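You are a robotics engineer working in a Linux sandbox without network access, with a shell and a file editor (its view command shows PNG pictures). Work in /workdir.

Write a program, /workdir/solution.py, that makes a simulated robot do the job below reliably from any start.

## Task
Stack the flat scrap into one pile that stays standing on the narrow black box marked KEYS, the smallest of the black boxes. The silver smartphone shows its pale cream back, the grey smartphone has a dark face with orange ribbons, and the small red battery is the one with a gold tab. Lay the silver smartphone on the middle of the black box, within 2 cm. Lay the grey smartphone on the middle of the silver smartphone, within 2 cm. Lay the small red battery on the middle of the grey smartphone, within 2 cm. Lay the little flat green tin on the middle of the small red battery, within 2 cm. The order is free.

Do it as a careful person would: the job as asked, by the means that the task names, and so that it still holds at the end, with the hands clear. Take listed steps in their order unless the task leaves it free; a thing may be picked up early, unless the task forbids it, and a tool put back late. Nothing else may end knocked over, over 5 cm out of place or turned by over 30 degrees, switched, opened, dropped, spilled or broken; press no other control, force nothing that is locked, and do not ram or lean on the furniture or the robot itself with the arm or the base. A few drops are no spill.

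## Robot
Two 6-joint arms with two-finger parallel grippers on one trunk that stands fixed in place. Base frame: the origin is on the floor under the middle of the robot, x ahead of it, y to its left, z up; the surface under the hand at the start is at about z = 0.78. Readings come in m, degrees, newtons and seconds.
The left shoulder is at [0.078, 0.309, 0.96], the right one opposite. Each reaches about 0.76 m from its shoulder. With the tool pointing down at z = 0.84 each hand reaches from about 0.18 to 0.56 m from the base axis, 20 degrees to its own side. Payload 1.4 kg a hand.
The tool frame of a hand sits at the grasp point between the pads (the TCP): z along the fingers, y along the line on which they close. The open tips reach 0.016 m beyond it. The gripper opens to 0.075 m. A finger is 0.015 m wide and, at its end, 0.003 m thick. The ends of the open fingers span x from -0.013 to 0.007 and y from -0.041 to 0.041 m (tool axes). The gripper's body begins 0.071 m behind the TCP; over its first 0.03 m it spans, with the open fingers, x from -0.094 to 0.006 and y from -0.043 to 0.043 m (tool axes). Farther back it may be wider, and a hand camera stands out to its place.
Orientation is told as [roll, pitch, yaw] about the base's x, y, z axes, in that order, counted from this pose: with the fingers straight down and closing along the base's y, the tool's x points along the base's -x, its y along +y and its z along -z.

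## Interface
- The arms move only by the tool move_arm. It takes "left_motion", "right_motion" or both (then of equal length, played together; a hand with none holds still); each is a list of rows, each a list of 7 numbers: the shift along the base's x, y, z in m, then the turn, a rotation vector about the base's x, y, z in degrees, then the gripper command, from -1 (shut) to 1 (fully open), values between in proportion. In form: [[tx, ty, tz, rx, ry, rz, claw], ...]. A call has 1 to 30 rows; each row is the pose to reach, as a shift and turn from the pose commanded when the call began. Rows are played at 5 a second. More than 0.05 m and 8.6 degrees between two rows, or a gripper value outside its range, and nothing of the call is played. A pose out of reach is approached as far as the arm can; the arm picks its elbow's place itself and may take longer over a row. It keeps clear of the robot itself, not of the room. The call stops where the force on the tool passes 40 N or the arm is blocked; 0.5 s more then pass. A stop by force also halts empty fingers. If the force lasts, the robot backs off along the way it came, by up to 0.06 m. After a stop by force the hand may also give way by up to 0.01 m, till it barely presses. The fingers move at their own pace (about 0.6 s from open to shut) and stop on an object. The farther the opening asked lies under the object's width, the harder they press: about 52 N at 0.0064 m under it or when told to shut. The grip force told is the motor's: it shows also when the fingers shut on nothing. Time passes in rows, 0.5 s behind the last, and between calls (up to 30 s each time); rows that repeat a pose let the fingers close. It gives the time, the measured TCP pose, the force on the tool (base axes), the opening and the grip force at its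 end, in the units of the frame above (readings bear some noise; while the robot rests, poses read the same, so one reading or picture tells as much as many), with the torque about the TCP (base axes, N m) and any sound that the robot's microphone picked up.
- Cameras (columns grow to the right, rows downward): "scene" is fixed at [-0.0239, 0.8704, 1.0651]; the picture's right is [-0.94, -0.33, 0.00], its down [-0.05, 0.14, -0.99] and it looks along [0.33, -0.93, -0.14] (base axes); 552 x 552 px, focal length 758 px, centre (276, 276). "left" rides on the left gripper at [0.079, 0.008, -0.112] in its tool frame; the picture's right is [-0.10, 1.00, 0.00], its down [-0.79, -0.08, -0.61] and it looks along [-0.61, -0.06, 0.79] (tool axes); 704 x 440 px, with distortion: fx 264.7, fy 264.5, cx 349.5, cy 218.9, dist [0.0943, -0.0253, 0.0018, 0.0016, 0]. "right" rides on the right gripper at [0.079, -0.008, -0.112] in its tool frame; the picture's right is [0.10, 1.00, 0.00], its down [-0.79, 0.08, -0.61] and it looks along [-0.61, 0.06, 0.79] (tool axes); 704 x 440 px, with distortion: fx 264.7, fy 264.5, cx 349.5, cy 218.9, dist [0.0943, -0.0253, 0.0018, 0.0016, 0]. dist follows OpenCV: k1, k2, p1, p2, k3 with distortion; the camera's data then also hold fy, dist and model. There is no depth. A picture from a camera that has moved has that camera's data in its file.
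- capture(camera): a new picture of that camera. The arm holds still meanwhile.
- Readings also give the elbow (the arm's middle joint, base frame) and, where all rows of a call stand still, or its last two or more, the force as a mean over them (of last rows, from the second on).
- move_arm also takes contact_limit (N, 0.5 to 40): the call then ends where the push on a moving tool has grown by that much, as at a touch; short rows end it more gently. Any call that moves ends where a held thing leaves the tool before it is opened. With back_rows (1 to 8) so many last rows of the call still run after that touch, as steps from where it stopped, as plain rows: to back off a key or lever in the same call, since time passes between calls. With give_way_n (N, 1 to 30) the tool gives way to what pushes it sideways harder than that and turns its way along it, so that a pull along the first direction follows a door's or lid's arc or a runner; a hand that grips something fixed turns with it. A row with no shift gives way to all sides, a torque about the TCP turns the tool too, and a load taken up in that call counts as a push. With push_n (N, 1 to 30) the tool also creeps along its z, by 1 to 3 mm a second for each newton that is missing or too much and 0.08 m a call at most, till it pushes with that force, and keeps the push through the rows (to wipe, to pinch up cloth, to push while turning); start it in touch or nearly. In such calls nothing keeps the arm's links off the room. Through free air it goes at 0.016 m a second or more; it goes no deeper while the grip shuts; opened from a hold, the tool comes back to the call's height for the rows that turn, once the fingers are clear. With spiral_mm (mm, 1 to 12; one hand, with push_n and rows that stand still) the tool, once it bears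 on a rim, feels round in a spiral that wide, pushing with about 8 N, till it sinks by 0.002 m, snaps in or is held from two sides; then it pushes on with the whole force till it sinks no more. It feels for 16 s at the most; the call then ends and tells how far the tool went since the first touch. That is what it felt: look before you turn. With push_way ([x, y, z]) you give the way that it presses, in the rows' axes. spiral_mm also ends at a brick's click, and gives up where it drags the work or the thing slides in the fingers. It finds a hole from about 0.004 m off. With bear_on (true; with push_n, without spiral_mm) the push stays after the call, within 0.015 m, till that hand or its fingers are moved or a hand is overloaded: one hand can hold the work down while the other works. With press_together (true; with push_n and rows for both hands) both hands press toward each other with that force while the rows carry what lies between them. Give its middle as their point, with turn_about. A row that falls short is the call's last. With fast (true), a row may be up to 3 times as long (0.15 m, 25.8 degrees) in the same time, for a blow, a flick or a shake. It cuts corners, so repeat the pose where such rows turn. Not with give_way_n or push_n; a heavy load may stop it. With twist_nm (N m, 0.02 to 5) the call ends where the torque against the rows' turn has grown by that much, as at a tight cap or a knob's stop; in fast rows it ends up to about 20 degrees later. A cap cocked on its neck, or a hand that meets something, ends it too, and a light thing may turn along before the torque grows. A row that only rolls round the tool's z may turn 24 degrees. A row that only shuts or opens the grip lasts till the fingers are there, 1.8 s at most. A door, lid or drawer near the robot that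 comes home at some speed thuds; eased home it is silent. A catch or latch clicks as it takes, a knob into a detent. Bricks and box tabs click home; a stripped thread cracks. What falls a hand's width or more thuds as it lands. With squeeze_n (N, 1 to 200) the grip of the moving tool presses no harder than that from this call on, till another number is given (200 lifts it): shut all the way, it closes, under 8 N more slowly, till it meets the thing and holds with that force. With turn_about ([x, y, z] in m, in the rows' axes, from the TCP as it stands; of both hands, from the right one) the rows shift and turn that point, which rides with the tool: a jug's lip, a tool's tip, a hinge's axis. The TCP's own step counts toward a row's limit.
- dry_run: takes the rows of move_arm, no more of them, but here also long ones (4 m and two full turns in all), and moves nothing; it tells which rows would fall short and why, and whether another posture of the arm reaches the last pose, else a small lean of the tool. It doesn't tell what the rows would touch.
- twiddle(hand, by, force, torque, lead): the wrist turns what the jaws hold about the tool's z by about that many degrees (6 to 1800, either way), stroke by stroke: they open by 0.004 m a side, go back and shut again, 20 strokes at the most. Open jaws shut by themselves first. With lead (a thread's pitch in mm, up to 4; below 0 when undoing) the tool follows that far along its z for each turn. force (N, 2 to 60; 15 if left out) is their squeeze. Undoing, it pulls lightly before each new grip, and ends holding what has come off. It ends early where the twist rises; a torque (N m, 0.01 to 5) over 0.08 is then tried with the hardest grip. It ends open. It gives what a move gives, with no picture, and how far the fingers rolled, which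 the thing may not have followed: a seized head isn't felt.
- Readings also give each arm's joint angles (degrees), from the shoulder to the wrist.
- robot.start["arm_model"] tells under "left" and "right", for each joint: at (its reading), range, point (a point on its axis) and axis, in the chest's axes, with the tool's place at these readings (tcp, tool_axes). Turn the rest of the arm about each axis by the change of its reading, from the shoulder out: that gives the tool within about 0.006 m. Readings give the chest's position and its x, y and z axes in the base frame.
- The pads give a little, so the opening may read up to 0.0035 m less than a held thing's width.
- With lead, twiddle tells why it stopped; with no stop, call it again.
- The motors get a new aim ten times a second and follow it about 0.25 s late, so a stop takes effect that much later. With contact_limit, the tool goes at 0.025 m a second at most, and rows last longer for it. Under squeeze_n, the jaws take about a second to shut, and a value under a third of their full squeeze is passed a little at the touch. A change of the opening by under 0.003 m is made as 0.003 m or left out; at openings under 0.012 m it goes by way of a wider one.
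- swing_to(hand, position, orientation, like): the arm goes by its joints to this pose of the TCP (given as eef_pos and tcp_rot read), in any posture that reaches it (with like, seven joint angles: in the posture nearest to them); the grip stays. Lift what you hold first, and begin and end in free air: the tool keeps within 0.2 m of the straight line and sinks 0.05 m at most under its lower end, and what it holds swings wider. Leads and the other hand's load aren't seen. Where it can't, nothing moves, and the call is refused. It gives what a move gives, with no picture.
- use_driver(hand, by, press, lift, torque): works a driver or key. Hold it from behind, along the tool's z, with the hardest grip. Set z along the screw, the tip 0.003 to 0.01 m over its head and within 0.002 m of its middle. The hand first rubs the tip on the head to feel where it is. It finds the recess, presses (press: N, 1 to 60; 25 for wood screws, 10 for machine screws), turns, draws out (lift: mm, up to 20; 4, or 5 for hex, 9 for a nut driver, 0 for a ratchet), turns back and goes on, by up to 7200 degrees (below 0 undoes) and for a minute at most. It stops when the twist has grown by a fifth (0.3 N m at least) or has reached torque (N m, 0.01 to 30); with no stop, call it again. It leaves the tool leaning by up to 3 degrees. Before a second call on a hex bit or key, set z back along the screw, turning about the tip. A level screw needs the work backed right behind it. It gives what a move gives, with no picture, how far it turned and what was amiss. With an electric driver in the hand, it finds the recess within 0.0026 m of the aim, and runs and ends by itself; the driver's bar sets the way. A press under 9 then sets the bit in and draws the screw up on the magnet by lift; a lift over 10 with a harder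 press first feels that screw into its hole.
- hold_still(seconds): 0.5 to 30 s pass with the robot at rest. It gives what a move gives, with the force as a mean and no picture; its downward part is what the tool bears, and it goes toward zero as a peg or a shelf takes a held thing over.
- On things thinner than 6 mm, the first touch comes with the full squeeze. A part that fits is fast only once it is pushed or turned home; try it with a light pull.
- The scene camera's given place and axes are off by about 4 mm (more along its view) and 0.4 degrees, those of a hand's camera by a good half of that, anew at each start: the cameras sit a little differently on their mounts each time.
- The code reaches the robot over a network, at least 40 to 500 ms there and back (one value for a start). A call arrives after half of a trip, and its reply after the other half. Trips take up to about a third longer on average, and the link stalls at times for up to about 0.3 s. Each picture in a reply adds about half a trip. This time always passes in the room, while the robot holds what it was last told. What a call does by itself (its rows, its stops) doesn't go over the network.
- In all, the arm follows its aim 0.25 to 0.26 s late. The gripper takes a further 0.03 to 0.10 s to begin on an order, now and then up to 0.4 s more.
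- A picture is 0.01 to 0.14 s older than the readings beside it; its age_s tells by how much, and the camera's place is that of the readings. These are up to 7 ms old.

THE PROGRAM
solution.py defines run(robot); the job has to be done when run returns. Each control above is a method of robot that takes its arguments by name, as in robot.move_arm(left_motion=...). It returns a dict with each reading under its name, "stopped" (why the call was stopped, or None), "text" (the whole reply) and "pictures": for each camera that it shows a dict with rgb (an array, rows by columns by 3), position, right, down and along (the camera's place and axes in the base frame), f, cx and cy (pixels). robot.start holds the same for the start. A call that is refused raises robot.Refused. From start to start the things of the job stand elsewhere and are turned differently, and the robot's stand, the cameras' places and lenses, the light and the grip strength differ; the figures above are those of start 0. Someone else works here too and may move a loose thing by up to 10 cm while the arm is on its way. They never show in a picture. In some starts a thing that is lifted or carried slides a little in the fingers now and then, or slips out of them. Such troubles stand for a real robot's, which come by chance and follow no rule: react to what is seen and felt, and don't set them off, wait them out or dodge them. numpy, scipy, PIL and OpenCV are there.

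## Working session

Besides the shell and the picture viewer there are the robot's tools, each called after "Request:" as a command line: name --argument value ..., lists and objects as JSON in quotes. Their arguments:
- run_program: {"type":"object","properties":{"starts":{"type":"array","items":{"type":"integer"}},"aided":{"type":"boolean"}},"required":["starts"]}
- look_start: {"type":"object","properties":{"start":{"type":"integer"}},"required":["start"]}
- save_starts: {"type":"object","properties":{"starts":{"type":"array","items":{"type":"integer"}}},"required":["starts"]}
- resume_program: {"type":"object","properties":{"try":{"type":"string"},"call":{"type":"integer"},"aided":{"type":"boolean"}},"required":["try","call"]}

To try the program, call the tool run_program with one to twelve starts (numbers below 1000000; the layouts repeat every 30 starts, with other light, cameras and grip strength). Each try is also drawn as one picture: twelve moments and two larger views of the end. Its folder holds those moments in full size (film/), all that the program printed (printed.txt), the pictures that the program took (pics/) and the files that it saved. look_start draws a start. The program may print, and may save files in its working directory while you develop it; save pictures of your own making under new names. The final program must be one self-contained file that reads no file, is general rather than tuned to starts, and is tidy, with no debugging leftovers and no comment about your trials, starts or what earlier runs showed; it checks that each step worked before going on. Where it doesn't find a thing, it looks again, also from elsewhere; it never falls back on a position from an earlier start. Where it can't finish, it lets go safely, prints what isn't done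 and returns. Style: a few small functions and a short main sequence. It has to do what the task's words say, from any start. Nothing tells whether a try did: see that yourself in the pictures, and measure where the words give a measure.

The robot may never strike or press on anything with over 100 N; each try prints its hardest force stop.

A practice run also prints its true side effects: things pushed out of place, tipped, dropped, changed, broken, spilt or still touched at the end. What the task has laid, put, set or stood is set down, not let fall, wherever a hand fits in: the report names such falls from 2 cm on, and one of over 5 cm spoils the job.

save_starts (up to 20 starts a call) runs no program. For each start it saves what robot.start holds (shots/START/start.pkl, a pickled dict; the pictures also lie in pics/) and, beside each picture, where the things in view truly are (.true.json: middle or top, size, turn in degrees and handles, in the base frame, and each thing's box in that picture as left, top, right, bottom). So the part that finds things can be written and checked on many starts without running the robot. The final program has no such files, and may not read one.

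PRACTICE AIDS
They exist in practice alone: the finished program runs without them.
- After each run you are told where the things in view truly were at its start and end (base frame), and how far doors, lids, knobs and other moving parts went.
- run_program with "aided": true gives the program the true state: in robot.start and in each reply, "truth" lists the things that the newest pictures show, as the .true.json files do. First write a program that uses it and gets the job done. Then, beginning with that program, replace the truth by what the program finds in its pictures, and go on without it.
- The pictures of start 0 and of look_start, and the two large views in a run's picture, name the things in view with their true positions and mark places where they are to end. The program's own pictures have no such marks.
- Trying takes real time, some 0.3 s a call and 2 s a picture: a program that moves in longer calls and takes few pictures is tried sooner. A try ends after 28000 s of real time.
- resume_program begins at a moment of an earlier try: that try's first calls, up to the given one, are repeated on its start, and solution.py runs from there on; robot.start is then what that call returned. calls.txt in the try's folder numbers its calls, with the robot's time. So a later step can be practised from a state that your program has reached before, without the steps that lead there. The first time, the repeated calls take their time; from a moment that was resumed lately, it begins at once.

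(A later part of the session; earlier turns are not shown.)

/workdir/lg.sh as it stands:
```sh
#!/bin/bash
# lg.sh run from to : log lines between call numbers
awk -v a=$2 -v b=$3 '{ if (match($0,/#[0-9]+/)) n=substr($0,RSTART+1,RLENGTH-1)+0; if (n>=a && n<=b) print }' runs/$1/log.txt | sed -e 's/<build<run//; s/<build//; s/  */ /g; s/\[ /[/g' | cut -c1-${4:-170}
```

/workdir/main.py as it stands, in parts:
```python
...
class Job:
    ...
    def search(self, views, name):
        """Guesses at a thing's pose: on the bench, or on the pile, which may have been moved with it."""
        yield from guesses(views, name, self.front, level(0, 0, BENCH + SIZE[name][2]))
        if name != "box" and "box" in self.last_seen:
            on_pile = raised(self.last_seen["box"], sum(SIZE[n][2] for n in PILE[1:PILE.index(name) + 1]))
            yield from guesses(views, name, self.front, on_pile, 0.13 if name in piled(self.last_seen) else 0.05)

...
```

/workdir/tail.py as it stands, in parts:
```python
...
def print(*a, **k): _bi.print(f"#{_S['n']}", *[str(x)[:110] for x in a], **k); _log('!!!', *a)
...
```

View /workdir/runs/016_start11/film.png

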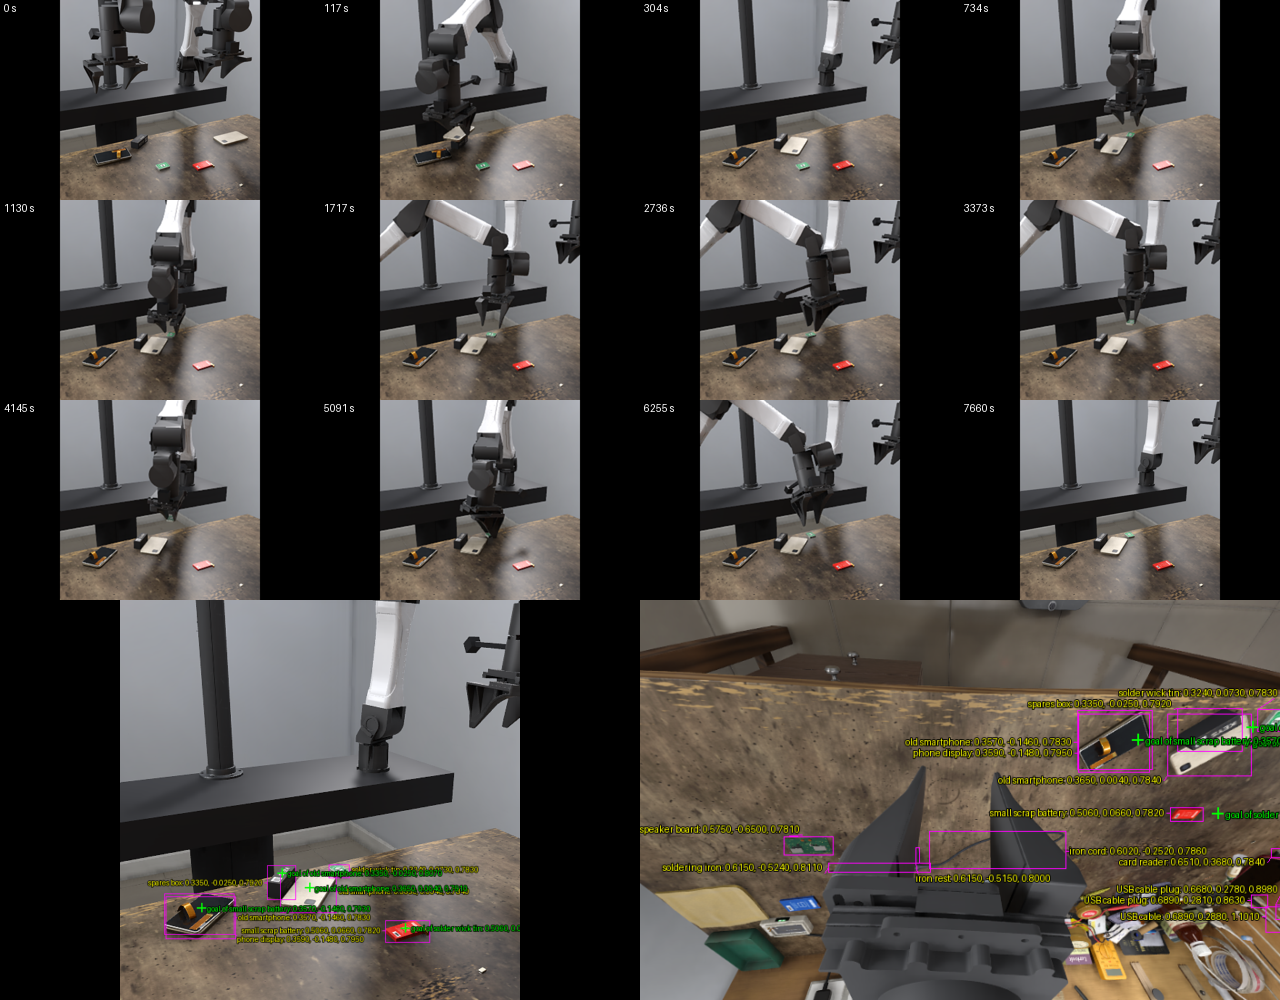

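```bash
cd /workdir && ./lg.sh 016_start11 44 135 200; ls runs/016_start11/film
```

```text
 #44 t86.7 l lower<straddle<pick n2 ask[0. 0. -2.] got[0. -0.1 -0.3] rot[0. 0. 0.] z-5.5 F[-1.9, 1.3, 3.9] o0.0751 g0.1
 #45 t87.8 l lower<straddle<pick n2 ask[0. 0. -2.] got[0. 0. 0.] rot[0. 0. 0.] z-5.5 F[-1.7, 1.4, 4.1] o0.0751 g0.0
 #46 t88.9 l lower<straddle<pick n2 ask[0. 0. 4.] got[0. 0. 0.3] rot[0. 0. 0.] z-5.2 F[0.1, 1.3, 2.0] o0.0751 g0.0
CORRECT left [0. 0. 5.2] -> [-0.1 -3.4 133.4]
 #47 t91.0 l set_opening<pick n6 ask[0. 0. 0.] got[0.5 0.2 0.1] rot[0.1 0. -0. ] z0.1 F[2.1, 0.4, 2.0] o0.0513 g54.7
LOOK #48 specks 290 change[0.4 0.9 0.6 0.1 0. 0.1] err[-4.2 5.6 0.8 3.6 2.6 -0.6] tipz 0.8
 FIT pick silver phone s=0.83 own[0.1 -2.6 0. 0. 0. -0.1] at[414.8 226.3 788. -89.5 0. 0. ]
CORRECT left [-2.7 -0. 0. ] -> [-2.8 -3.2 133.6]
 #49 t92.8 l lift<pick n2 ask[0. 0. 4.] got[-0.2 0.1 0.4] rot[-0. 0.1 0. ] z1.2 F[0.9, -1.1, 0.5] o0.0513 g55.2
 #50 t93.9 l lift<pick n2 ask[0.2 -0.1 4. ] got[-0.5 0. 0.4] rot[0.1 0.2 -0. ] z1.6 F[1.0, 0.3, -1.7] o0.0513 g55.2
 #51 t95.1 l lift<pick n2 ask[0.7 -0.1 4. ] got[-2.4 0.6 0.5] rot[0.2 0.7 -0. ] z2.1 F[-0.3, 0.6, -1.6] o0.0513 g54.9
 #52 t96.2 l lift<pick n2 ask[3.1 -0.7 4. ] got[-1.3 0.5 1.3] rot[0.3 1.2 0.1] z3.4 F[-1.7, 1.1, -3.5] o0.0513 g54.3
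 #53 t97.3 l lift<pick n2 ask[4.4 -1.2 4. ] got[4. -0.9 4.4] rot[-0. 0.3 -0.1] z7.8 F[0.2, 0.4, -5.0] o0.0513 g54.5
 #54 t98.4 l lift<pick n2 ask[0.4 -0.3 4. ] got[2.7 -0.9 4.9] rot[-0.3 -0.6 -0.2] z12.6 F[1.6, -0.5, -2.2] o0.0513 g54.9
LOOK #55 specks 309 change[-0.4 -0.5 -1.7 0. -0. -0. ] err[-7.3 5.1 -0.9 3.6 2.6 -0.6] tipz 10.9
 FIT locate<watch_hold<aim silver phone s=0.83 own[-0. 0.2 0. -0. 0. 0.1] at[417. 225.2 798.2 -89.6 -0.3 0.6]
 #56 t100.9 l move<travel<carry n5 ask[0. 0. 33.1] got[-1.3 0.3 30.5] rot[0.1 0.3 -0. ] z41.4 F[0.0, 1.0, -3.6] o0.0513 g54.5
 #57 t104.5 l move<travel<carry n14 ask[-13.3 -234.7 2.6] got[-7. -236.2 13.5] rot[2.3 -3. -0.3] z54.9 F[-1.2, 2.4, -0.7] o0.0513 g55.2
LOOK #59 specks 439 change[6.7 9.3 -1.7 1.1 -1.7 0. ] err[-0.6 14.4 -2.6 4.7 0.8 -0.5] tipz 53.1
 FIT locate<watch_hold<aim silver phone s=0.85 own[-0.1 -0.1 0. -0. 0. -0. ] at[415.4 -0.8 840.4 -53. -0.2 5.8]
 FIT locate<confirm<aim box s=0.70 own[0.2 0.4 0. 0. 0. 0.5] at[327.2 -24.2 800. -52.2 0. 0. ]
 #60 t108.4 l move<travel<carry n6 ask[-87.5 -22.8 -9.1] got[-88.5 -18.8 -19.3] rot[1.9 0.7 0.7] z34.0 F[2.4, -3.2, -2.2] o0.0513 g55.2
 #62 t110.9 l move<settle<place n3 ask[1. -3.9 6.9] got[1.9 -5.8 8.4] rot[-0.3 -0.4 0.5] z42.2 F[3.6, -4.8, -1.4] o0.0513 g55.0
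 #63 t112.1 l move<settle<place n2 ask[-0.9 1.9 -1.5] got[-1.1 2.2 -1.4] rot[-0.2 0.1 0.1] z40.9 F[-0.5, 0.5, -2.5] o0.0513 g55.1
LOOK #64 specks 401 change[3.7 0.5 -1.2 0.1 -0.7 -0.2] err[3.1 14.9 -3.8 4.8 0.1 -0.7] tipz 39.6
 FIT locate<watch_hold<place silver phone s=0.80 own[-0.4 -0.1 0. 0. 0. -0. ] at[330.4 -23.1 826.9 -52.4 -0.5 0.4]
 #65 t114.0 l move<settle<place n2 ask[-3.1 -1.1 -5.9] got[-2.2 -1.3 -1.3] rot[-0.1 -0.4 -0.2] z38.3 F[-0.9, 2.1, -1.6] o0.0513 g54.7
 #66 t115.1 l move<settle<place n2 ask[-0.9 0.2 -4.6] got[-0.5 -1.7 -1.1] rot[-0.6 -0.2 -0.3] z37.2 F[0.5, 0.1, -0.4] o0.0513 g55.2
 #67 t116.2 l move<settle<place n2 ask[-0.4 1.9 -3.5] got[-1.9 2.1 -4. ] rot[0.1 0.3 -0.2] z33.3 F[-0.9, 1.8, -0.5] o0.0513 g54.7
 #68 t117.3 l move<settle<place n2 ask[1.5 -0.2 0.5] got[0.5 0.5 0. ] rot[0.1 0.3 0.1] z33.3 F[-3.2, 4.3, -0.5] o0.0513 g55.0
LOOK #69 specks 344 change[0.6 -0. 0.9 -0. -0.1 -0.1] err[3.7 14.8 -2.9 4.8 0. -0.8] tipz 34.2
 FIT locate<watch_hold<place silver phone s=0.78 own[-0. 0.1 0. -0. -0. 0. ] at[326.8 -23.5 821.4 -52.2 0.2 -0.1]
 #70 t119.1 l lower<place n2 ask[0.4 -0.7 -5.4] got[2.7 -3.7 -1.7] rot[-0.7 -0.5 -0.2] z32.4 F[-0.7, 0.7, 1.0] o0.0513 g55.1
 #71 t120.2 l lower<place n2 ask[-2.3 3. -4.7] got[-4.8 4.9 -7.3] rot[0.4 0.3 0.3] z25.3 F[-2.9, 4.8, -0.7] o0.0513 g54.8
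 #72 t121.3 l lower<place n2 ask[2.5 -1.9 -2. ] got[3. -2.5 -1.1] rot[-0.3 -0.2 0.3] z24.1 F[-1.5, 2.2, -0.7] o0.0513 g54.7
 #73 t122.5 l lower<place n2 ask[0. 0. -2.] got[-0.2 0. -0.8] rot[0.1 0.1 0. ] z23.3 F[-2.5, 2.6, 0.1] o0.0513 g55.0
 #74 t123.6 l lower<place n2 ask[0. 0. -2.] got[0.5 -1.1 -1.2] rot[-0.2 -0.1 -0.1] z22.0 F[-0.5, 1.6, -0.3] o0.0513 g54.5
 #75 t124.8 l lower<place n2 ask[0. 0. -2.] got[0.6 -0.5 -1.5] rot[-0.1 -0.1 0.1] z20.5 F[-0.7, 0.5, 0.4] o0.0513 g55.2
 #76 t125.8 l lower<place n2 ask[0. 0. -2.] got[-0.1 -0.2 -0.4] rot[0. 0. -0.1] z20.1 F[0.9, -1.0, 1.3] o0.0513 g55.3
 #77 t126.9 l lower<place n2 ask[0. 0. -2.] got[-0.3 0. -0.1] rot[0. 0. 0.] z20.0 F[1.2, -1.9, 1.7] o0.0513 g55.1
 #78 t128.1 l lower<place n2 ask[0. 0. 4.] got[0.3 0.5 0.1] rot[0.1 0.1 0.1] z20.1 F[-1.5, 1.2, 1.4] o0.0513 g54.4
 #79 t129.2 l lift<let_go<place n2 ask[0. 0. 1.2] got[-0.2 0. 0.1] rot[0. 0. 0.] z20.2 F[-0.9, 1.5, 1.2] o0.0513 g54.7
 #80 t130.3 l lift<let_go<place n2 ask[0.2 0. 1.2] got[-0.2 0.2 0.2] rot[0.1 0.1 0. ] z20.5 F[-1.6, 1.4, -0.2] o0.0513 g55.5
 #81 t131.4 l lift<let_go<place n2 ask[0.4 -0.2 1.2] got[-0.4 0.8 0.2] rot[0.2 0.1 0. ] z20.7 F[-2.4, 3.8, -0.8] o0.0513 g55.1
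 #82 t132.5 l lift<let_go<place n2 ask[0.8 -1. 1.2] got[1. -1.4 1.3] rot[0.1 0.1 0. ] z22.0 F[-2.9, 4.7, -0.2] o0.0513 g55.3
 #83 t134.6 l set_opening<let_go<place n6 ask[0. 0. 0.] got[-0.1 0.9 0.5] rot[0.2 0.1 -0.3] z22.5 F[-3.1, 3.2, -0.8] o0.0653 g0.0
 #84 t135.7 l lift<let_go<place n2 ask[0. 0. 4.] got[0. 0.4 2. ] rot[0.2 0.1 -0.1] z24.5 F[-2.0, 3.1, -0.3] o0.0653 g0.0
 #85 t136.8 l lift<let_go<place n2 ask[0. -0.4 4. ] got[-0.8 0.6 1.2] rot[0.3 0.3 -0.1] z25.7 F[-0.8, 0.3, -1.5] o0.0653 g0.2
 #86 t137.9 l lift<let_go<place n2 ask[0.8 -1. 4. ] got[0.8 -0.7 1.4] rot[0.2 0.1 0.1] z27.1 F[1.4, -1.7, -0.5] o0.0653 g0.1
 #87 t139.1 l lift<let_go<place n2 ask[0. -0.3 4. ] got[-0.7 0.2 2.1] rot[0.2 0.2 0. ] z29.2 F[1.3, -0.9, -1.9] o0.0653 g0.1
 #88 t140.2 l lift<let_go<place n2 ask[0.7 -0.5 4. ] got[1.7 0.2 4.8] rot[0.1 0.1 0.1] z34.0 F[3.5, -5.0, -3.2] o0.0653 g0.1
 #89 t141.9 l move<travel<let_go n5 ask[0. 0. 30.] got[-1. -0.5 28.2] rot[-0.2 -0.1 -0.1] z62.2 F[0.5, 0.1, -1.9] o0.0653 g0.0
LOOK #91 specks 458 change[-0.3 0.1 -1.3 -0. 0.1 0.1] err[3.4 14.9 -4.2 4.8 0.1 -0.7] tipz 61.0
 FIT locate<confirm<place silver phone s=0.85 own[2.9 0.2 0. 0. 0. 0.4] at[329.1 -26.4 808. -51.8 0. 0. ]
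PLAN grey phone right [180. -10. 0.] open 0.072 strain [-2. -1.7 -3.7 -2.7] [-1.4 -1.1 -4.3 -1.1] to [329.1 -26.4 817.5 -51.8 0. 0. ] cpu 0.1
 #92 t145.8 l move<travel<park n6 ask[0. 0. 39.] got[1. -1.8 42. ] rot[-0.4 -0.3 -0.1] z102.9 F[3.1, -3.5, -0.6] o0.0653 g0.0
 #93 t151.5 l move<travel<park n25 ask[-50.2 448.3 81. ] got[-50.4 447.1 87.1] rot[2.2 -4.2 -0.1] z189.6 F[-2.7, -1.4, -1.6] o0.0653 g0.0
 #95 t158.2 r move<travel<pick n24 ask[94.4 309.7 -107.6] got[94.2 305.5 -105.7] rot[1. 3.6 -0.5] z76.9 F[-3.1, -2.6, 0.1] o0.0719 g0.2
LOOK #97 specks 653 change[2.8 0.7 -0.2 0.7 0. 0.1] err[-1.1 -4.3 -1.3 -0.1 2.1 2.7] tipz 76.6
 FIT locate<confirm<pick grey phone s=0.80 own[-0.7 -0.7 0. 0. 0. 0. ] at[366.3 -114.9 789.5 -89.7 0. 0. ]
 #98 t162.6 r move<settle<pick n7 ask[-3.4 4.1 -41.7] got[-0.7 9.1 -38.1] rot[0.7 -0.2 1. ] z38.6 F[0.6, 0.7, 2.8] o0.0719 g0.0
 #99 t163.7 r move<settle<pick n2 ask[-2.7 -5. -3.6] got[-4.7 -5. -5.9] rot[0. 0.1 0.2] z32.7 F[-0.5, -0.6, 0.3] o0.0719 g0.1
 #100 t164.8 r move<settle<pick n2 ask[2. -0. 2.3] got[0.9 -1. 0.2] rot[-0.1 0.3 0.1] z32.9 F[-5.8, -3.0, 1.1] o0.0719 g0.1
 #101 t165.9 r move<settle<pick n2 ask[1.1 1. 2.1] got[0.4 1. 1.3] rot[-0.2 0.1 -0. ] z34.2 F[-1.3, -1.6, 0.3] o0.0719 g0.0
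LOOK #102 specks 376 change[-0.3 0.2 -0. -0.1 0.1 0.2] err[-1.5 -4.1 -1.4 -0.2 2.3 2.9] tipz 34.2
 FIT locate<confirm<pick grey phone s=0.81 own[-0. -0. 0. 0. 0. 0.1] at[366.3 -114.9 789.5 -89.6 0. 0. ]
 #103 t168.2 r move<settle<pick n4 ask[1. -0.1 -19.2] got[4.1 2.1 -14.4] rot[0.3 -0.5 -0.1] z19.7 F[0.3, 0.6, 1.5] o0.0719 g0.0
 #104 t169.3 r move<settle<pick n2 ask[-3.1 -2.2 -4.8] got[-2.8 -2.2 -5.7] rot[0.1 -0.1 -0.1] z14.1 F[-0.3, -0.3, 1.1] o0.0719 g0.1
LOOK #105 specks 227 change[-0.3 0.9 0.4 -0.1 -0.1 0.1] err[-1.7 -3.2 -1. -0.3 2.2 3. ] tipz 14.4
 FIT locate<confirm<pick grey phone s=0.80 own[-0.1 0.1 0. 0. 0. -0. ] at[366.4 -114.8 789.5 -89.6 0. 0. ]
 #106 t171.2 r lower<straddle<pick n2 ask[0. -0.8 -5.8] got[-0.2 -0.1 -4.9] rot[-0.1 -0.1 0. ] z9.5 F[0.4, 0.8, 1.1] o0.0719 g0.0
 #107 t172.4 r lower<straddle<pick n2 ask[0.2 -0.7 -3.8] got[-0.3 -0.7 -3.3] rot[-0.1 -0.1 0. ] z6.2 F[-0.4, -0.1, 0.6] o0.0719 g0.1
 #108 t173.5 r lower<straddle<pick n2 ask[0.5 -0. -2.5] got[-0.2 -1.2 -3.6] rot[-0.3 0.2 -0.1] z2.7 F[0.5, 0.4, 1.4] o0.0719 g0.0
 #109 t174.6 r lower<straddle<pick n2 ask[0. 0. -2.] got[0.8 0.3 -1.5] rot[0.1 -0.1 -0. ] z1.1 F[0.2, -0.3, 2.5] o0.0719 g0.0
 #110 t175.7 r lower<straddle<pick n2 ask[0. 0. -2.] got[0.1 -0.1 -0.3] rot[0. 0. 0.] z0.8 F[-1.1, 0.2, 2.9] o0.0719 g0.1
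 #111 t176.8 r lower<straddle<pick n2 ask[0. 0. -2.] got[0. 0. -0.2] rot[0. 0. 0.] z0.6 F[-1.3, -0.1, 3.5] o0.0719 g0.1
 #112 t178.0 r lower<straddle<pick n2 ask[0. 0. -2.] got[0.1 0.1 -0.1] rot[0. 0. 0.] z0.5 F[-1.8, -0.3, 5.6] o0.0719 g0.1
 #113 t179.1 r lower<straddle<pick n2 ask[0. 0. 6.] got[0.1 -0.1 0.4] rot[0.1 0. -0. ] z0.9 F[-0.7, 0.8, 2.0] o0.0719 g0.0
CORRECT right [0. 0. -0.9] -> [0.7 -6.2 137.8]
 #114 t181.4 r set_opening<pick n6 ask[0. 0. 0.] got[0.1 -0.1 -0.1] rot[-0.1 -0. 0. ] z-0.1 F[-2.6, -1.1, 1.9] o0.0493 g54.4
LOOK #115 specks 230 change[0.1 0.3 0.4 0. -0.1 0.1] err[-1.6 -3. -1.5 -0.3 2.1 3.1] tipz 0.3
 FIT pick grey phone s=0.78 own[-0. -0.2 0. 0. 0. 0.4] at[366.2 -114.8 789.5 -89.2 0. 0. ]
CORRECT right [-0.8 -0. 0. ] -> [1.4 -6.1 137.9]
 #116 t183.2 r lift<pick n2 ask[0. 0. 4.] got[0.1 -0.1 0.2] rot[0. 0. 0.] z0.5 F[-1.1, -0.7, 0.3] o0.0493 g54.9
 #117 t184.3 r lift<pick n2 ask[-0.1 0.1 4. ] got[-1.4 -0.9 0.7] rot[-0.2 0.4 0.1] z1.2 F[-1.1, -0.7, -1.8] o0.0493 g54.7
 #118 t185.5 r lift<pick n2 ask[1.3 1. 4. ] got[-0.4 -0.3 0.4] rot[-0.3 0.5 -0. ] z1.6 F[0.4, 1.1, -3.6] o0.0493 g54.8
 #119 t186.6 r lift<pick n2 ask[1.7 1.3 4. ] got[-0.7 -0.4 2. ] rot[-0.4 0.6 0. ] z3.6 F[-0.2, 0.6, -3.7] o0.0493 g55.0
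 #120 t187.7 r lift<pick n2 ask[2.4 1.7 4. ] got[1.4 0.9 4.5] rot[-0. 0.1 0. ] z8.1 F[0.5, 0.7, -3.7] o0.0493 g55.1
 #121 t188.8 r lift<pick n2 ask[1. 0.8 4. ] got[0.6 0.2 2.8] rot[0. 0. 0.] z10.9 F[-0.6, 1.0, -3.6] o0.0493 g55.0
LOOK #122 specks 276 change[-0.3 -0.2 -0.9 -0. 0.2 -0.1] err[-2.7 -3.2 -2.4 -0.3 2.3 3. ] tipz 10.0
 FIT locate<watch_hold<aim grey phone s=0.77 own[0. 0.1 -0. -0. 0. -0.1] at[365.5 -115.5 799.2 -89.3 -0. -0.2]
 #123 t191.2 r move<travel<carry n5 ask[0. 0. 38.] got[1.5 1. 38.1] rot[0. 0. 0.1] z48.1 F[0.1, 0.0, -4.2] o0.0493 g54.8
 #124 t194.0 r move<travel<carry n10 ask[23.2 163.5 -0.1] got[27.9 162.4 7.9] rot[2.4 0.4 -1. ] z55.9 F[-5.5, -6.5, -2.6] o0.0493 g54.8
LOOK #126 specks 632 change[2.5 -5.1 -2.3 -0.8 -0.2 -0.4] err[-0.2 -8.2 -4.7 -1.1 2.1 2.6] tipz 53.7
 FIT locate<watch_hold<aim grey phone s=0.60 own[-0.2 0.1 -0. 0. 0. -0.7] at[396.3 43. 843.1 -53.8 1.4 0.8]
 FIT locate<watch_hold<aim grey phone s=0.62 own[-0.7 -0.2 -1. 1.4 -0.6 -0.1] at[395.8 43.5 842.1 -53.9 0.8 2.2]
 FIT locate<confirm<aim silver phone s=0.06 own[-4.8 -5. 0. 0. 0. 0.9] at[322.2 -25.7 808. -50.9 0. 0. ]
 guess silver phone s=0.46 at[370.8 9.3 808. 136.2 0. 0. ]
 guess silver phone s=0.42 at[369.9 8.7 808. -49.5 0. 0. ]
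 guess silver phone s=0.47 at[358.5 21. 808. -44.3 0. 0. ]
 guess silver phone s=0.52 at[400. 10.3 808. 47.6 0. 0. ]
 FIT locate<confirm<aim silver phone s=0.52 own[-1.2 0.7 -2. -3.5 -1. 1. ] at[398.7 9.9 806. 48.6 -1. -3.6]
 #127 t203.2 r move<travel<carry n20 ask[-58.8 27.8 -5.8] got[-58.8 29.9 -4.7] rot[-2.9 0.4 0.8] z49.3 F[2.9, 3.0, -0.7] o0.0493 g54.5
LOOK #129 specks 465 change[-2.9 -3.4 0.6 -0.9 -0.2 0.1] err[-3.1 -11.6 -4.1 -1.9 2. 2.8] tipz 49.7
 FIT locate<watch_hold<aim grey phone s=0.71 own[0.1 -0. 0. 0. 0. 0.9] at[336.8 68.5 838.6 -130.7 -2.9 2.2]
 FIT locate<confirm<aim silver phone s=0.03 own[0.1 3.1 0. 0. 0. 6.6] at[397.8 12.5 808. 54.1 0. 0. ]
 guess silver phone s=0.46 at[343.2 -21.8 808. -133.5 0. 0. ]
 guess silver phone s=0.42 at[356.7 33.9 808. 45.6 0. 0. ]
 FIT locate<confirm<aim silver phone s=0.48 own[2. -7.2 7.8 7.2 -5.1 -4.5] at[336.6 -18.4 815.8 -138.4 -4.8 7.4]
 #130 t210.2 r move<travel<carry n11 ask[138.1 -103.7 -1.5] got[135.4 -102.2 -2. ] rot[-0.4 -0.1 -0.5] z47.5 F[-7.8, -4.5, -1.8] o0.0493 g55.0
LOOK #132 specks 745 change[-4.9 8. 0.6 1. 0.3 0.3] err[-8. -3.6 -3.5 -0.9 2.2 3.1] tipz 48.0
 FIT locate<watch_hold<aim grey phone s=0.77 own[0. 0. 0. 0. -0. 0.1] at[467.5 -25.2 837.3 -132.6 0.4 -0.5]
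 FIT locate<confirm<aim silver phone s=0.11 own[1.4 -0.8 0. 0. 0. -0.1] at[401.5 10.8 808. 47.5 0. 0. ]
 guess silver phone s=0.58 at[358.5 -6. 808. -42.5 0. 0. ]
 guess silver phone s=0.52 at[359.3 -35.3 808. -132.9 0. 0. ]
 guess silver phone s=0.55 at[338.7 -16. 808. -133. 0. 0. ]
 guess silver phone s=0.43 at[339.4 -16.9 808. 48.1 0. 0. ]
 FIT locate<confirm<aim silver phone s=0.74 own[-5.7 8. -9.3 -13. 4.6 0.9] at[359.7 3.8 798.7 -42.2 4.7 -13. ]
 #133 t219.2 r move<travel<carry n22 ask[-119.4 -56.7 -9.1] got[-116.8 -56.3 -15.6] rot[-3.8 0.3 1.5] z33.6 F[4.5, 3.8, -2.1] o0.0493 g54.9
LOOK #135 specks 683 change[2.3 4.2 3.5 0.4 0.4 -0.4] err[-5.7 0.6 0. -0.5 2.7 2.7] tipz 37.3
 FIT locate<watch_hold<aim grey phone s=0.77 own[-0. 0.2 0. 0. 0. 0.9] at[351.4 -81.2 825.5 154.2 -7.2 14.6]
 FIT locate<confirm<aim silver phone s=0.54 own[-3.4 -1.6 -0. 0. -0. 2.2] at[356.2 4.9 799.3 -40. 5.2 -12.8]
 guess silver phone s=0.40 at[358.5 34.2 798.7 47.5 0. 0. ]
 FIT locate<confirm<aim silver phone s=0.89 own[3.4 9.2 -12.8 10.2 -5.2 -4.9] at[361.7 8.3 784.5 -44.1 -0.7 -2.8]
!!! Setback: the silver phone isn't where the grey phone can be laid on it.
00_0s.png
01_117s.png
02_304s.png
03_734s.png
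04_1130s.png
05_1717s.png
06_2736s.png
07_3373s.png
08_4145s.png
09_5091s.png
10_6255s.png
11_7660s.png
```

```bash
cd /workdir && export OMP_NUM_THREADS=1 OPENBLAS_NUM_THREADS=1 && ls runs/016_start11/pics | head -30 && python - <<'E'
import cv2,glob,numpy as np
fs=sorted(glob.glob('runs/016_start11/pics/*.png'))
print(fs[14:24])
E
```

```text
000_left.json
000_left.png
000_right.json
000_right.png
000_scene.json
000_scene.png
006_right.json
006_right.png
010_right.json
010_right.png
013_right.json
013_right.png
020_left.json
020_left.png
024_left.json
024_left.png
027_left.json
027_left.png
034_left.json
034_left.png
038_left.json
038_left.png
044_left.json
044_left.png
059_left.json
059_left.png
068_left.json
068_left.png
073_left.json
073_left.png
['runs/016_start11/pics/073_left.png', 'runs/016_start11/pics/079_left.png', 'runs/016_start11/pics/085_left.png', 'runs/016_start11/pics/1002_right.png', 'runs/016_start11/pics/1005_right.png', 'runs/016_start11/pics/1010_right.png', 'runs/016_start11/pics/1021_right.png', 'runs/016_start11/pics/1035_right.png', 'runs/016_start11/pics/1038_right.png', 'runs/016_start11/pics/1067_right.png']
```

```bash
cd /workdir && export OMP_NUM_THREADS=1 OPENBLAS_NUM_THREADS=1 && python - <<'E'
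import cv2,glob,numpy as np,re
fs=sorted(glob.glob('runs/016_start11/pics/*.png'),key=lambda f:int(re.search(r'/(\d+)_',f).group(1)))
print([f.split('/')[-1] for f in fs[15:26]])
ims=[]
for f in fs[16:22]:
    im=cv2.imread(f)[0:330,130:570]; cv2.putText(im,f.split('/')[-1],(4,18),0,0.6,(0,255,255),2); ims.append(im)
cv2.imwrite('v1.png',np.vstack([np.hstack(ims[:3]),np.hstack(ims[3:])]))
E
```

```text
['328_left.png', '5071_left.png', '3561_right.png', '3804_left.png', '370_left.png', '3409_left.png', '2801_right.png', '5435_left.png', '4684_right.png', '576_left.png', '3781_left.png']
```

View /workdir/v1.png

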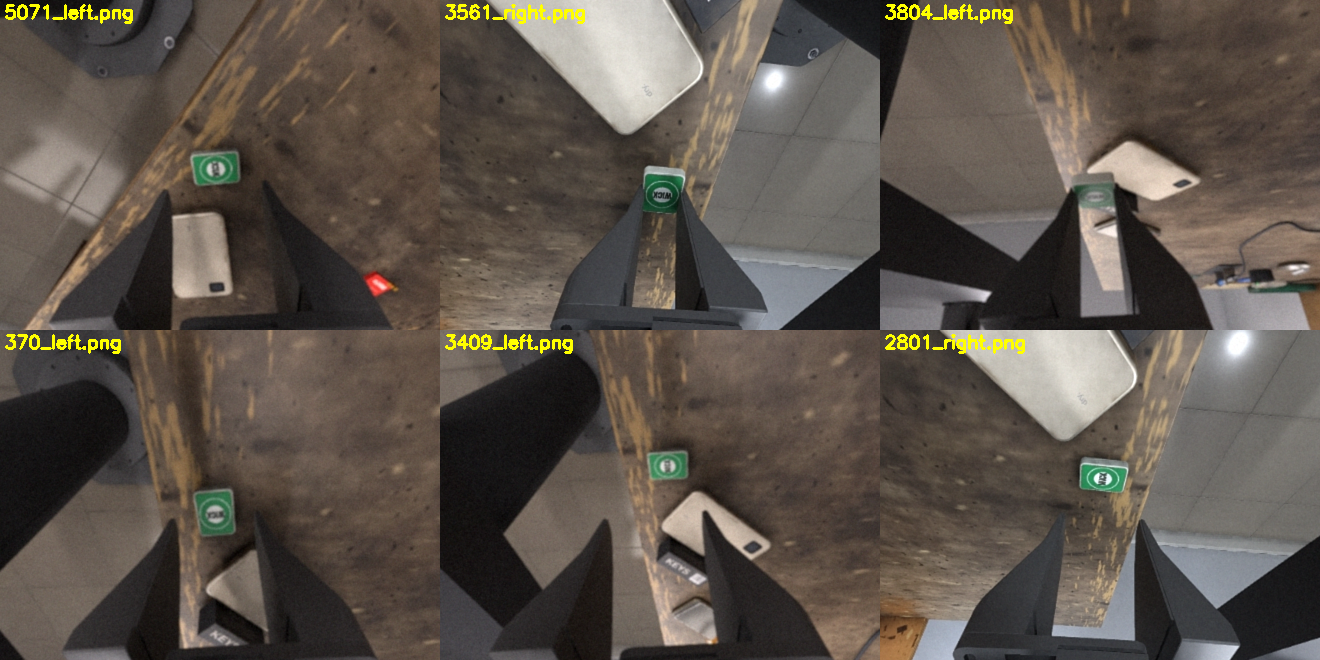

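```bash
cd /workdir && export OMP_NUM_THREADS=1 OPENBLAS_NUM_THREADS=1 && python - <<'E'
import cv2,glob,numpy as np,re
fs=sorted(glob.glob('runs/016_start11/pics/*.png'),key=lambda f:int(f.split('/')[-1].split('_')[0]))
print([f.split('/')[-1] for f in fs[15:28]])
ims=[]
for f in fs[18:24]:
    im=cv2.imread(f)[60:400,130:570]; cv2.putText(im,f.split('/')[-1],(4,18),0,0.6,(0,255,255),2); ims.append(im)
cv2.imwrite('v1.png',np.vstack([np.hstack(ims[:3]),np.hstack(ims[3:])]))
E
```

```text
['079_left.png', '085_left.png', '110_left.png', '118_right.png', '123_right.png', '127_right.png', '138_right.png', '146_right.png', '150_right.png', '154_right.png', '157_right.png', '161_right.png', '165_right.png']
```

View /workdir/v1.png

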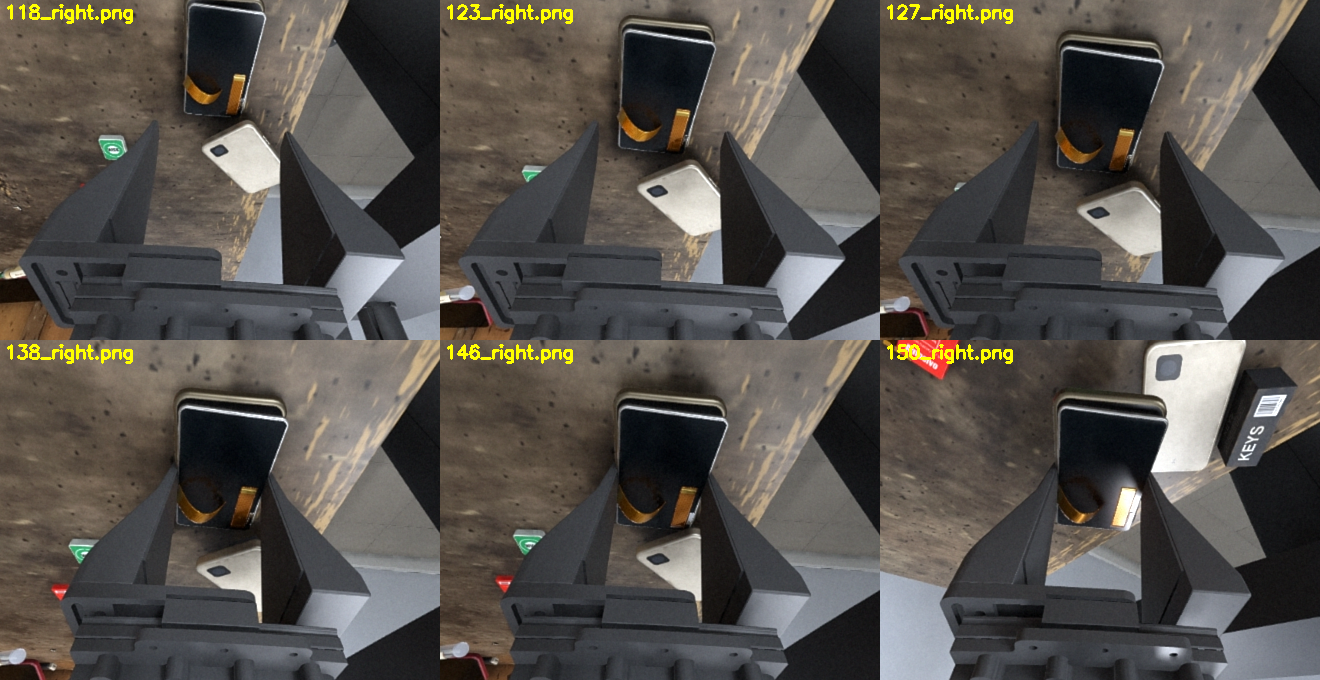

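```bash
cd /workdir && ./lg.sh 016_start11 440 450 200; echo; ./lg.sh 016_start11 600 607 200
```

```text
 #440 t656.5 r lift<let_go<place n2 ask[-0.6 -0.3 4. ] got[0.5 0. 4.4] rot[0.3 -0.1 -0.1] z13.0 F[-1.7, -1.4, -0.5] o0.0342 g0.0
 #441 t658.2 r move<travel<let_go n5 ask[0. 0. 30.] got[-1.2 -1.7 27. ] rot[-0.5 0.2 0.1] z40.0 F[-1.0, -0.2, -2.2] o0.0342 g0.0
LOOK #443 specks 380 change[0.2 -0. -1. -0.1 0.1 -0.1] err[1.2 -9.4 -6. -1.9 2.2 2.9] tipz 39.2
 FIT locate<confirm<place tin s=0.86 own[-1.1 0.6 0. 0. 0. 0.3] at[320.2 78.8 786. 135.3 0. 0. ]
PLAN tin right [180. 0. 0.] open 0.043 strain [-0.4 -0.8 -5.4 0.3] [0. -0.5 -5.9 -1.6] to [319.8 80. 786. -45. 0. 0. ] cpu 3.4
!!! via bench: tin
 #444 t665.5 r move<travel<pick n5 ask[0. 0. 35.8] got[0.8 1.3 37.1] rot[0.2 -0.1 -0. ] z76.2 F[0.3, 1.6, -0.8] o0.0342 g0.1
 #445 t669.0 r move<travel<pick n22 ask[1. -1.7 -0.6] got[5.8 11.9 8.1] rot[-0.4 -3. 26.1] z84.2 F[2.2, 3.4, -0.7] o0.0432 g0.1
 #446 t669.0 r move<travel<pick n22 ask[-3.9 -15.4 -9.3] got[0. 0. 0.] rot[-2.5 -2.1 116. ] z84.2 F[2.2, 3.4, -0.7] o0.0432 g0.1
!!! Setback: a move was refused: row 1 steps farther than a row can; nothing moved.
 #447 t670.8 r move<travel<survey n4 ask[-6.7 -9.9 15.8] got[-13.6 -22.1 9. ] rot[-3.5 1.9 -0. ] z93.7 F[3.6, 5.4, 0.9] o0.0432 g0.1
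 #448 t672.3 r move<travel<survey n4 ask[6.9 12.2 6.8] got[6.6 10.5 6.9] rot[-0.2 0.1 -0.4] z100.1 F[-1.2, -1.5, -1.7] o0.0432 g0.2
 #449 t676.6 r move<travel<survey n18 ask[-68.4 -171.2 73.8] got[-65.7 -168.5 78.1] rot[-4. -1.1 0.4] z178.2 F[1.2, 2.4, -0.1] o0.0751 g0.0

 #600 t894.6 r move<travel<let_go n5 ask[0. 0. 30.] got[-0.8 -2. 26.6] rot[-0.4 0.2 0. ] z41.5 F[-0.6, 0.1, -1.2] o0.0342 g0.0
LOOK #602 specks 418 change[-0.1 0.2 -1.2 -0.1 -0. -0.1] err[1. -9.3 -6.7 -2. 2.1 2.9] tipz 40.5
 FIT locate<confirm<place tin s=0.86 own[-0.4 -1.6 0. 0. 0. 2.1] at[321.2 80.8 786. 137.1 0. 0. ]
PLAN tin right [180. 0. 0.] open 0.043 strain [-0.3 -0.7 -5.5 0.2] [0.1 -0.5 -5.9 -1.6] to [319.8 80. 786. -45. 0. 0. ] cpu 3.1
!!! via bench: tin
 #603 t901.5 r move<travel<pick n5 ask[0. 0. 34.5] got[0.4 0.3 35. ] rot[0. 0. -0.] z75.5 F[-0.2, -0.4, -2.7] o0.0342 g0.0
 #604 t905.0 r move<travel<pick n22 ask[1.5 -1.6 -0.3] got[5.3 11.4 9.2] rot[-0.7 -3.1 28.8] z84.6 F[2.1, 4.3, 0.8] o0.0432 g0.0
 #605 t905.0 r move<travel<pick n22 ask[-2.3 -14.6 -9.7] got[0. 0. 0.] rot[-3.3 -2.2 118.8] z84.6 F[2.1, 4.3, 0.8] o0.0432 g0.0
!!! Setback: a move was refused: row 1 steps farther than a row can; nothing moved.
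 #606 t906.8 r move<travel<survey n4 ask[-6.7 -10. 15.4] got[-12.6 -20.8 8.6] rot[-3.2 1.7 -0. ] z93.6 F[-2.3, -3.4, -2.0] o0.0432 g0.0
 #607 t908.4 r move<travel<survey n4 ask[5.9 10.8 6.8] got[6. 9.2 5.7] rot[-0.3 0.1 -0.2] z98.9 F[-5.3, -8.4, -3.4] o0.0432 g0.0
```

```bash
cd /workdir && head -12 runs/016_start9/printed.txt | cut -c1-150; ./lg.sh 016_start9 205 232 150 | grep -v '#2' | head -70
```

```text
#204 INJECTED battery -24 10 22 []
#205 Setback: the left hand is empty.
#230 Setback: the box isn't seen.
#252 Setback: the box isn't seen.
#274 Setback: the box isn't seen.
#296 Setback: the box isn't seen.
#319 Setback: the box isn't seen.
#341 Setback: the box isn't seen.
#363 Setback: the box isn't seen.
#385 Setback: the box isn't seen.
#407 Setback: the box isn't seen.
#429 Setback: the box isn't seen.
!!! Setback: the left hand is empty.
SURVEY 19676 front 0.294
 FIT locate<find_all<survey tin s=0.85 own[0. 0. 0. 0. 0. 0.1] at[472.9 -105.9 786. 164.7 0. 0. ]
 FIT locate<find_all<survey battery s=0.02 own[-2.5 -2.4 0. 0. 0. 7.3] at[499.3 128.2 785. -82.7 0. 0. ]
 FIT locate<find_all<survey battery s=0.41 own[6. -2. -5.8 -5.1 1. -0.6] at[709.6 -154.3 779.2 1.2 1. -5.1]
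 FIT locate<find_all<survey grey phone s=0.40 own[0.3 0.7 0. 0. 0. 0.1] at[375.3 29.3 817.5 -119.1 0. 0. ]
 FIT locate<find_all<survey grey phone s=0.41 own[0.3 -0.3 0.8 0.5 0. -0.2] at[374.9 29.1 818.3 -119.2 0. 0.5]
 FIT locate<find_all<survey silver phone s=0.15 own[1.5 -1.7 0. 0. 0. -0.1] at[372.5 30.3 808. -118.9 0. 0. ]
 FIT locate<find_all<survey box s=0.03 own[1.5 0.8 0. 0. 0. -1.9] at[376.6 30.8 800. 59.1 0. 0. ]
FOUND box None
FOUND silver phone None
FOUND grey phone None
FOUND battery None
FOUND tin [472.9 -105.9 786. 164.7 0. 0. ]
TRUE old smartphone0.094 (array([370., 30., 804.]), ('yaw', -119.0), ('tilt', 0), ('foot_top_z', [0.8, 0.808]))
TRUE spares box0.056 (array([371., 28., 790.]), ('yaw', 61.0), ('tilt', 0), ('foot_top_z', [0.78, 0.8]))
TRUE old smartphone0.09 (array([369., 28., 811.]), ('yaw', -121.0), ('tilt', 0), ('foot_top_z', [0.808, 0.815]))
TRUE small scrap battery0.044 (array([382., 36., 834.]), ('yaw', -59.0), ('tilt', 0), ('foot_top_z', [0.832, 0.837]))
TRUE solder wick tin0.029 (array([465., -106., 783.]), ('yaw', -16.0), ('tilt', 0), ('foot_top_z', [0.78, 0.786]))
TRUE phone display0.085 (array([370., 30., 823.]), ('yaw', -122.0), ('tilt', 0), ('foot_top_z', [0.815, 0.832]))
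!!! Setback: the box isn't seen.
```

```bash
cd /workdir && head -5 runs/016_start11/calls.txt | cut -c1-300; grep -nE '^ *(443|444|445|446|447)\b' runs/016_start11/calls.txt | cut -c1-600; python - <<'E'
import re,glob
# moves whose end turn error is large
for f in sorted(glob.glob('runs/01[0-6]*/log.txt')):
    pt=0
    for l in open(f):
        m=re.search(r'#(\d+) t(\S+) (\w) (\S+) n(\d+).*rot\[(.*?)\]',l)
        if not m: continue
        r=[float(x) for x in m.group(6).split()]
        if max(map(abs,r))>7 and '016_start11' not in f: print(f[5:-8],m.group(1),m.group(3),m.group(4),m.group(5),round(float(m.group(2))-pt,1),r)
        pt=float(m.group(2))
E
```

```text
1 3.3 s move_arm
2 4.5 s hold_still
3 6.2 s move_arm
4 7.4 s hold_still
5 7.5 s capture
443:443 659.6 s capture
444:444 665.5 s move_arm
445:445 669.0 s move_arm
446:446 670.8 s move_arm
447:447 672.3 s move_arm
010_start42 19 r move<travel<survey 17 4.2 [-12.2, -3.5, 3.4]
010_start42 136 r move<travel<carry 4 1.6 [-1.5, 8.6, 0.3]
011_start52 107 l move<travel<park 28 6.2 [8.4, 0.2, -0.5]
011_start55 59 l move<travel<carry 12 2.6 [-1.5, -0.5, -7.6]
013_start32 118 l move<travel<carry 17 2.3 [-0.3, 1.3, 50.3]
014_start45 170 r move<travel<survey 22 5.0 [-7.4, -2.2, 0.6]
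015_start73 25 l move<travel<pick 23 22.5 [2.2, -7.6, -0.7]
015_start82 87 l move<travel<park 28 6.2 [8.5, -0.7, -0.2]
016_start4 66 l move<travel<park 18 4.2 [7.3, -2.4, -0.7]
016_start4 67 l move<travel<park 18 4.3 [7.2, -1.9, 0.3]
016_start4 346 l move<travel<park 19 4.4 [7.6, -2.5, 0.4]
016_start8 54 l move<travel<carry 27 2.1 [-1.2, -0.1, 103.9]
```

```bash
cd /workdir && cat > solution.py <<'E'
import numpy as np
def run(robot):
    print(robot.start['right_joint angles'], robot.start['right_tcp_rot'], robot.start['right_eef_pos'])
    sh=np.r_[np.sin(np.linspace(0,np.pi/2,22)[1:])**2,1]
    rows=[[0,0,0,0,0,-90*s,0.15] for s in sh]
    print(robot.dry_run(right_motion=rows)['text'][:500])
    r=robot.move_arm(right_motion=rows)
    print(r['stopped'], r['text'][:900])
E
```

```text
(no output)
```

Request:
resume_program --try "016_start11" --call 444

```text
start 11: the program ran to its end; ended at 669 s after 2 calls; force stops 0; side effects: spares box tipped; spares box was pushed out of place; picture: runs/017_start11/film.png
truly, at the start (base frame, m): old smartphone middle [0.426, 0.225, 0.784], turned -90.0 degrees; spares box middle [0.331, -0.028, 0.79], turned -52.0 degrees; old smartphone middle [0.37, -0.12, 0.783], turned -90.0 degrees; small scrap battery middle [0.506, 0.066, 0.782], turned -90.0 degrees; solder wick tin middle [0.467, -0.023, 0.783], turned -89.0 degrees; phone display middle [0.37, -0.118, 0.795], turned -93.0 degrees; charging socket middle [0.605, 0.095, 0.781], turned -80.0 degrees; USB cable plug middle [0.668, 0.278, 0.898], turned -92.0 degrees; iron cord middle [0.602, -0.252, 0.786]; USB cable plug middle [0.689, 0.281, 0.863], turned -100.0 degrees; USB cable middle [0.67, 0.282, 1.118]; masking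 tape roll middle [0.668, 0.399, 0.928], turned 0.0 degrees; flux syringe middle [0.678, 0.292, 0.789], turned -155.0 degrees; USB cable middle [0.689, 0.288, 1.101]; card reader middle [0.651, 0.368, 0.784], turned -178.0 degrees; USB cable plug middle [0.71, 0.268, 0.859], turned -90.0 degrees
truly, at the end (base frame, m): old smartphone middle [0.365, 0.004, 0.784], turned -44.0 degrees; spares box middle [0.335, -0.025, 0.792], turned -45.0 degrees; old smartphone middle [0.357, -0.146, 0.783], turned 133.0 degrees; small scrap battery middle [0.506, 0.066, 0.782], turned -90.0 degrees; solder wick tin middle [0.326, 0.076, 0.783], turned -45.0 degrees; phone display middle [0.359, -0.148, 0.795], turned 131.0 degrees; charging socket middle [0.605, 0.095, 0.781], turned -80.0 degrees; charging socket middle [0.595, 0.276, 0.781], turned -40.0 degrees; USB cable plug middle [0.668, 0.278, 0.898], turned -92.0 degrees; masking tape roll middle [0.668, 0.399, 0.928], turned 0.0 degrees; flux syringe middle [0.678, 0.292, 0.789], turned -155.0 degrees; USB cable plug middle [0.689, 0.281, 0.863], turned -100.0 degrees; card reader middle [0.651, 0.368, 0.784], turned -178.0 degrees; USB cable plug middle [0.71, 0.268, 0.859], turned -90.0 degrees; USB cable middle [0.67, 0.282, 1.118]; USB cable middle [0.689, 0.288, 1.101]
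truly, parts that move: station heat knob turns from -120 (shut) to 120 (open) degrees: -120 at the start, -120 to -120 on the way, -120 at the end; station power switch turns from -10 (shut) to 10 (open) degrees: -10 at the start, -10 to -10 on the way, -10 at the end
[61.9, 49.1, 0.0, 58.1, 70.6, 91.0, -70.5] [-2.5, 0.2, 132.4] [0.3182, 0.0901, 0.8781]
right hand would fall short: row 14, 15, 16, 17, 18, 19, 20, 21, 22 (row 14: joint 4 at its end (1 is at the shoulder); short by 0.002 m and 6.0 degrees; no clear posture reaches the last pose from here; it does with the tool turned by [11.0, 10.0, 0.0] degrees about the base axes)
None clock: 669.2
left_eef_pos: [0.2796, 0.4061, 0.988]
left_tcp_rot: [-2.4, -5.0, 0.5]
left_wrist_force: [-1.3, -0.3, -0.3]
left_ft_torque: [0.04, 0.0, 0.03]
left_opening: 0.0342
left_gripper_force: 0.0
left_joint angles: [-24.5, -0.7, 0.0, 102.8, 74.3, 85.8, -23.9]
left_elbow: [0.0749, 0.3069, 1.2238]
right_eef_pos: [0.3224, 0.1017, 0.8883]
right_tcp_rot: [-3.9, -3.5, 71.4]
right_wrist_force: [-4.9, -6.5, -0.5]
right_ft_torque: [0.33, -0.13, 0.06]
right_opening: 0.0432
right_gripper_force: 0.2
right_joint angles: [59.1, 65.1, 0.0, 25.1, 85.5, 93.1, -12.4]
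right_elbow: [0.1931, -0.078, 1.071]
right hand out of reach, approached as far as the arm can: row 14 (row 14: joint 4 at its end (1 is at the shoulder); short by 0.002 m and 6.0 degrees)
right joints allow a turn about the tool's z of: [130.0, -110.0]
chest position: [0.0, -0.0, 0.9599]
chest axes: [[1.0, 0.0, 0.0], [0.0, 1.0, 0.0], [0.0
```

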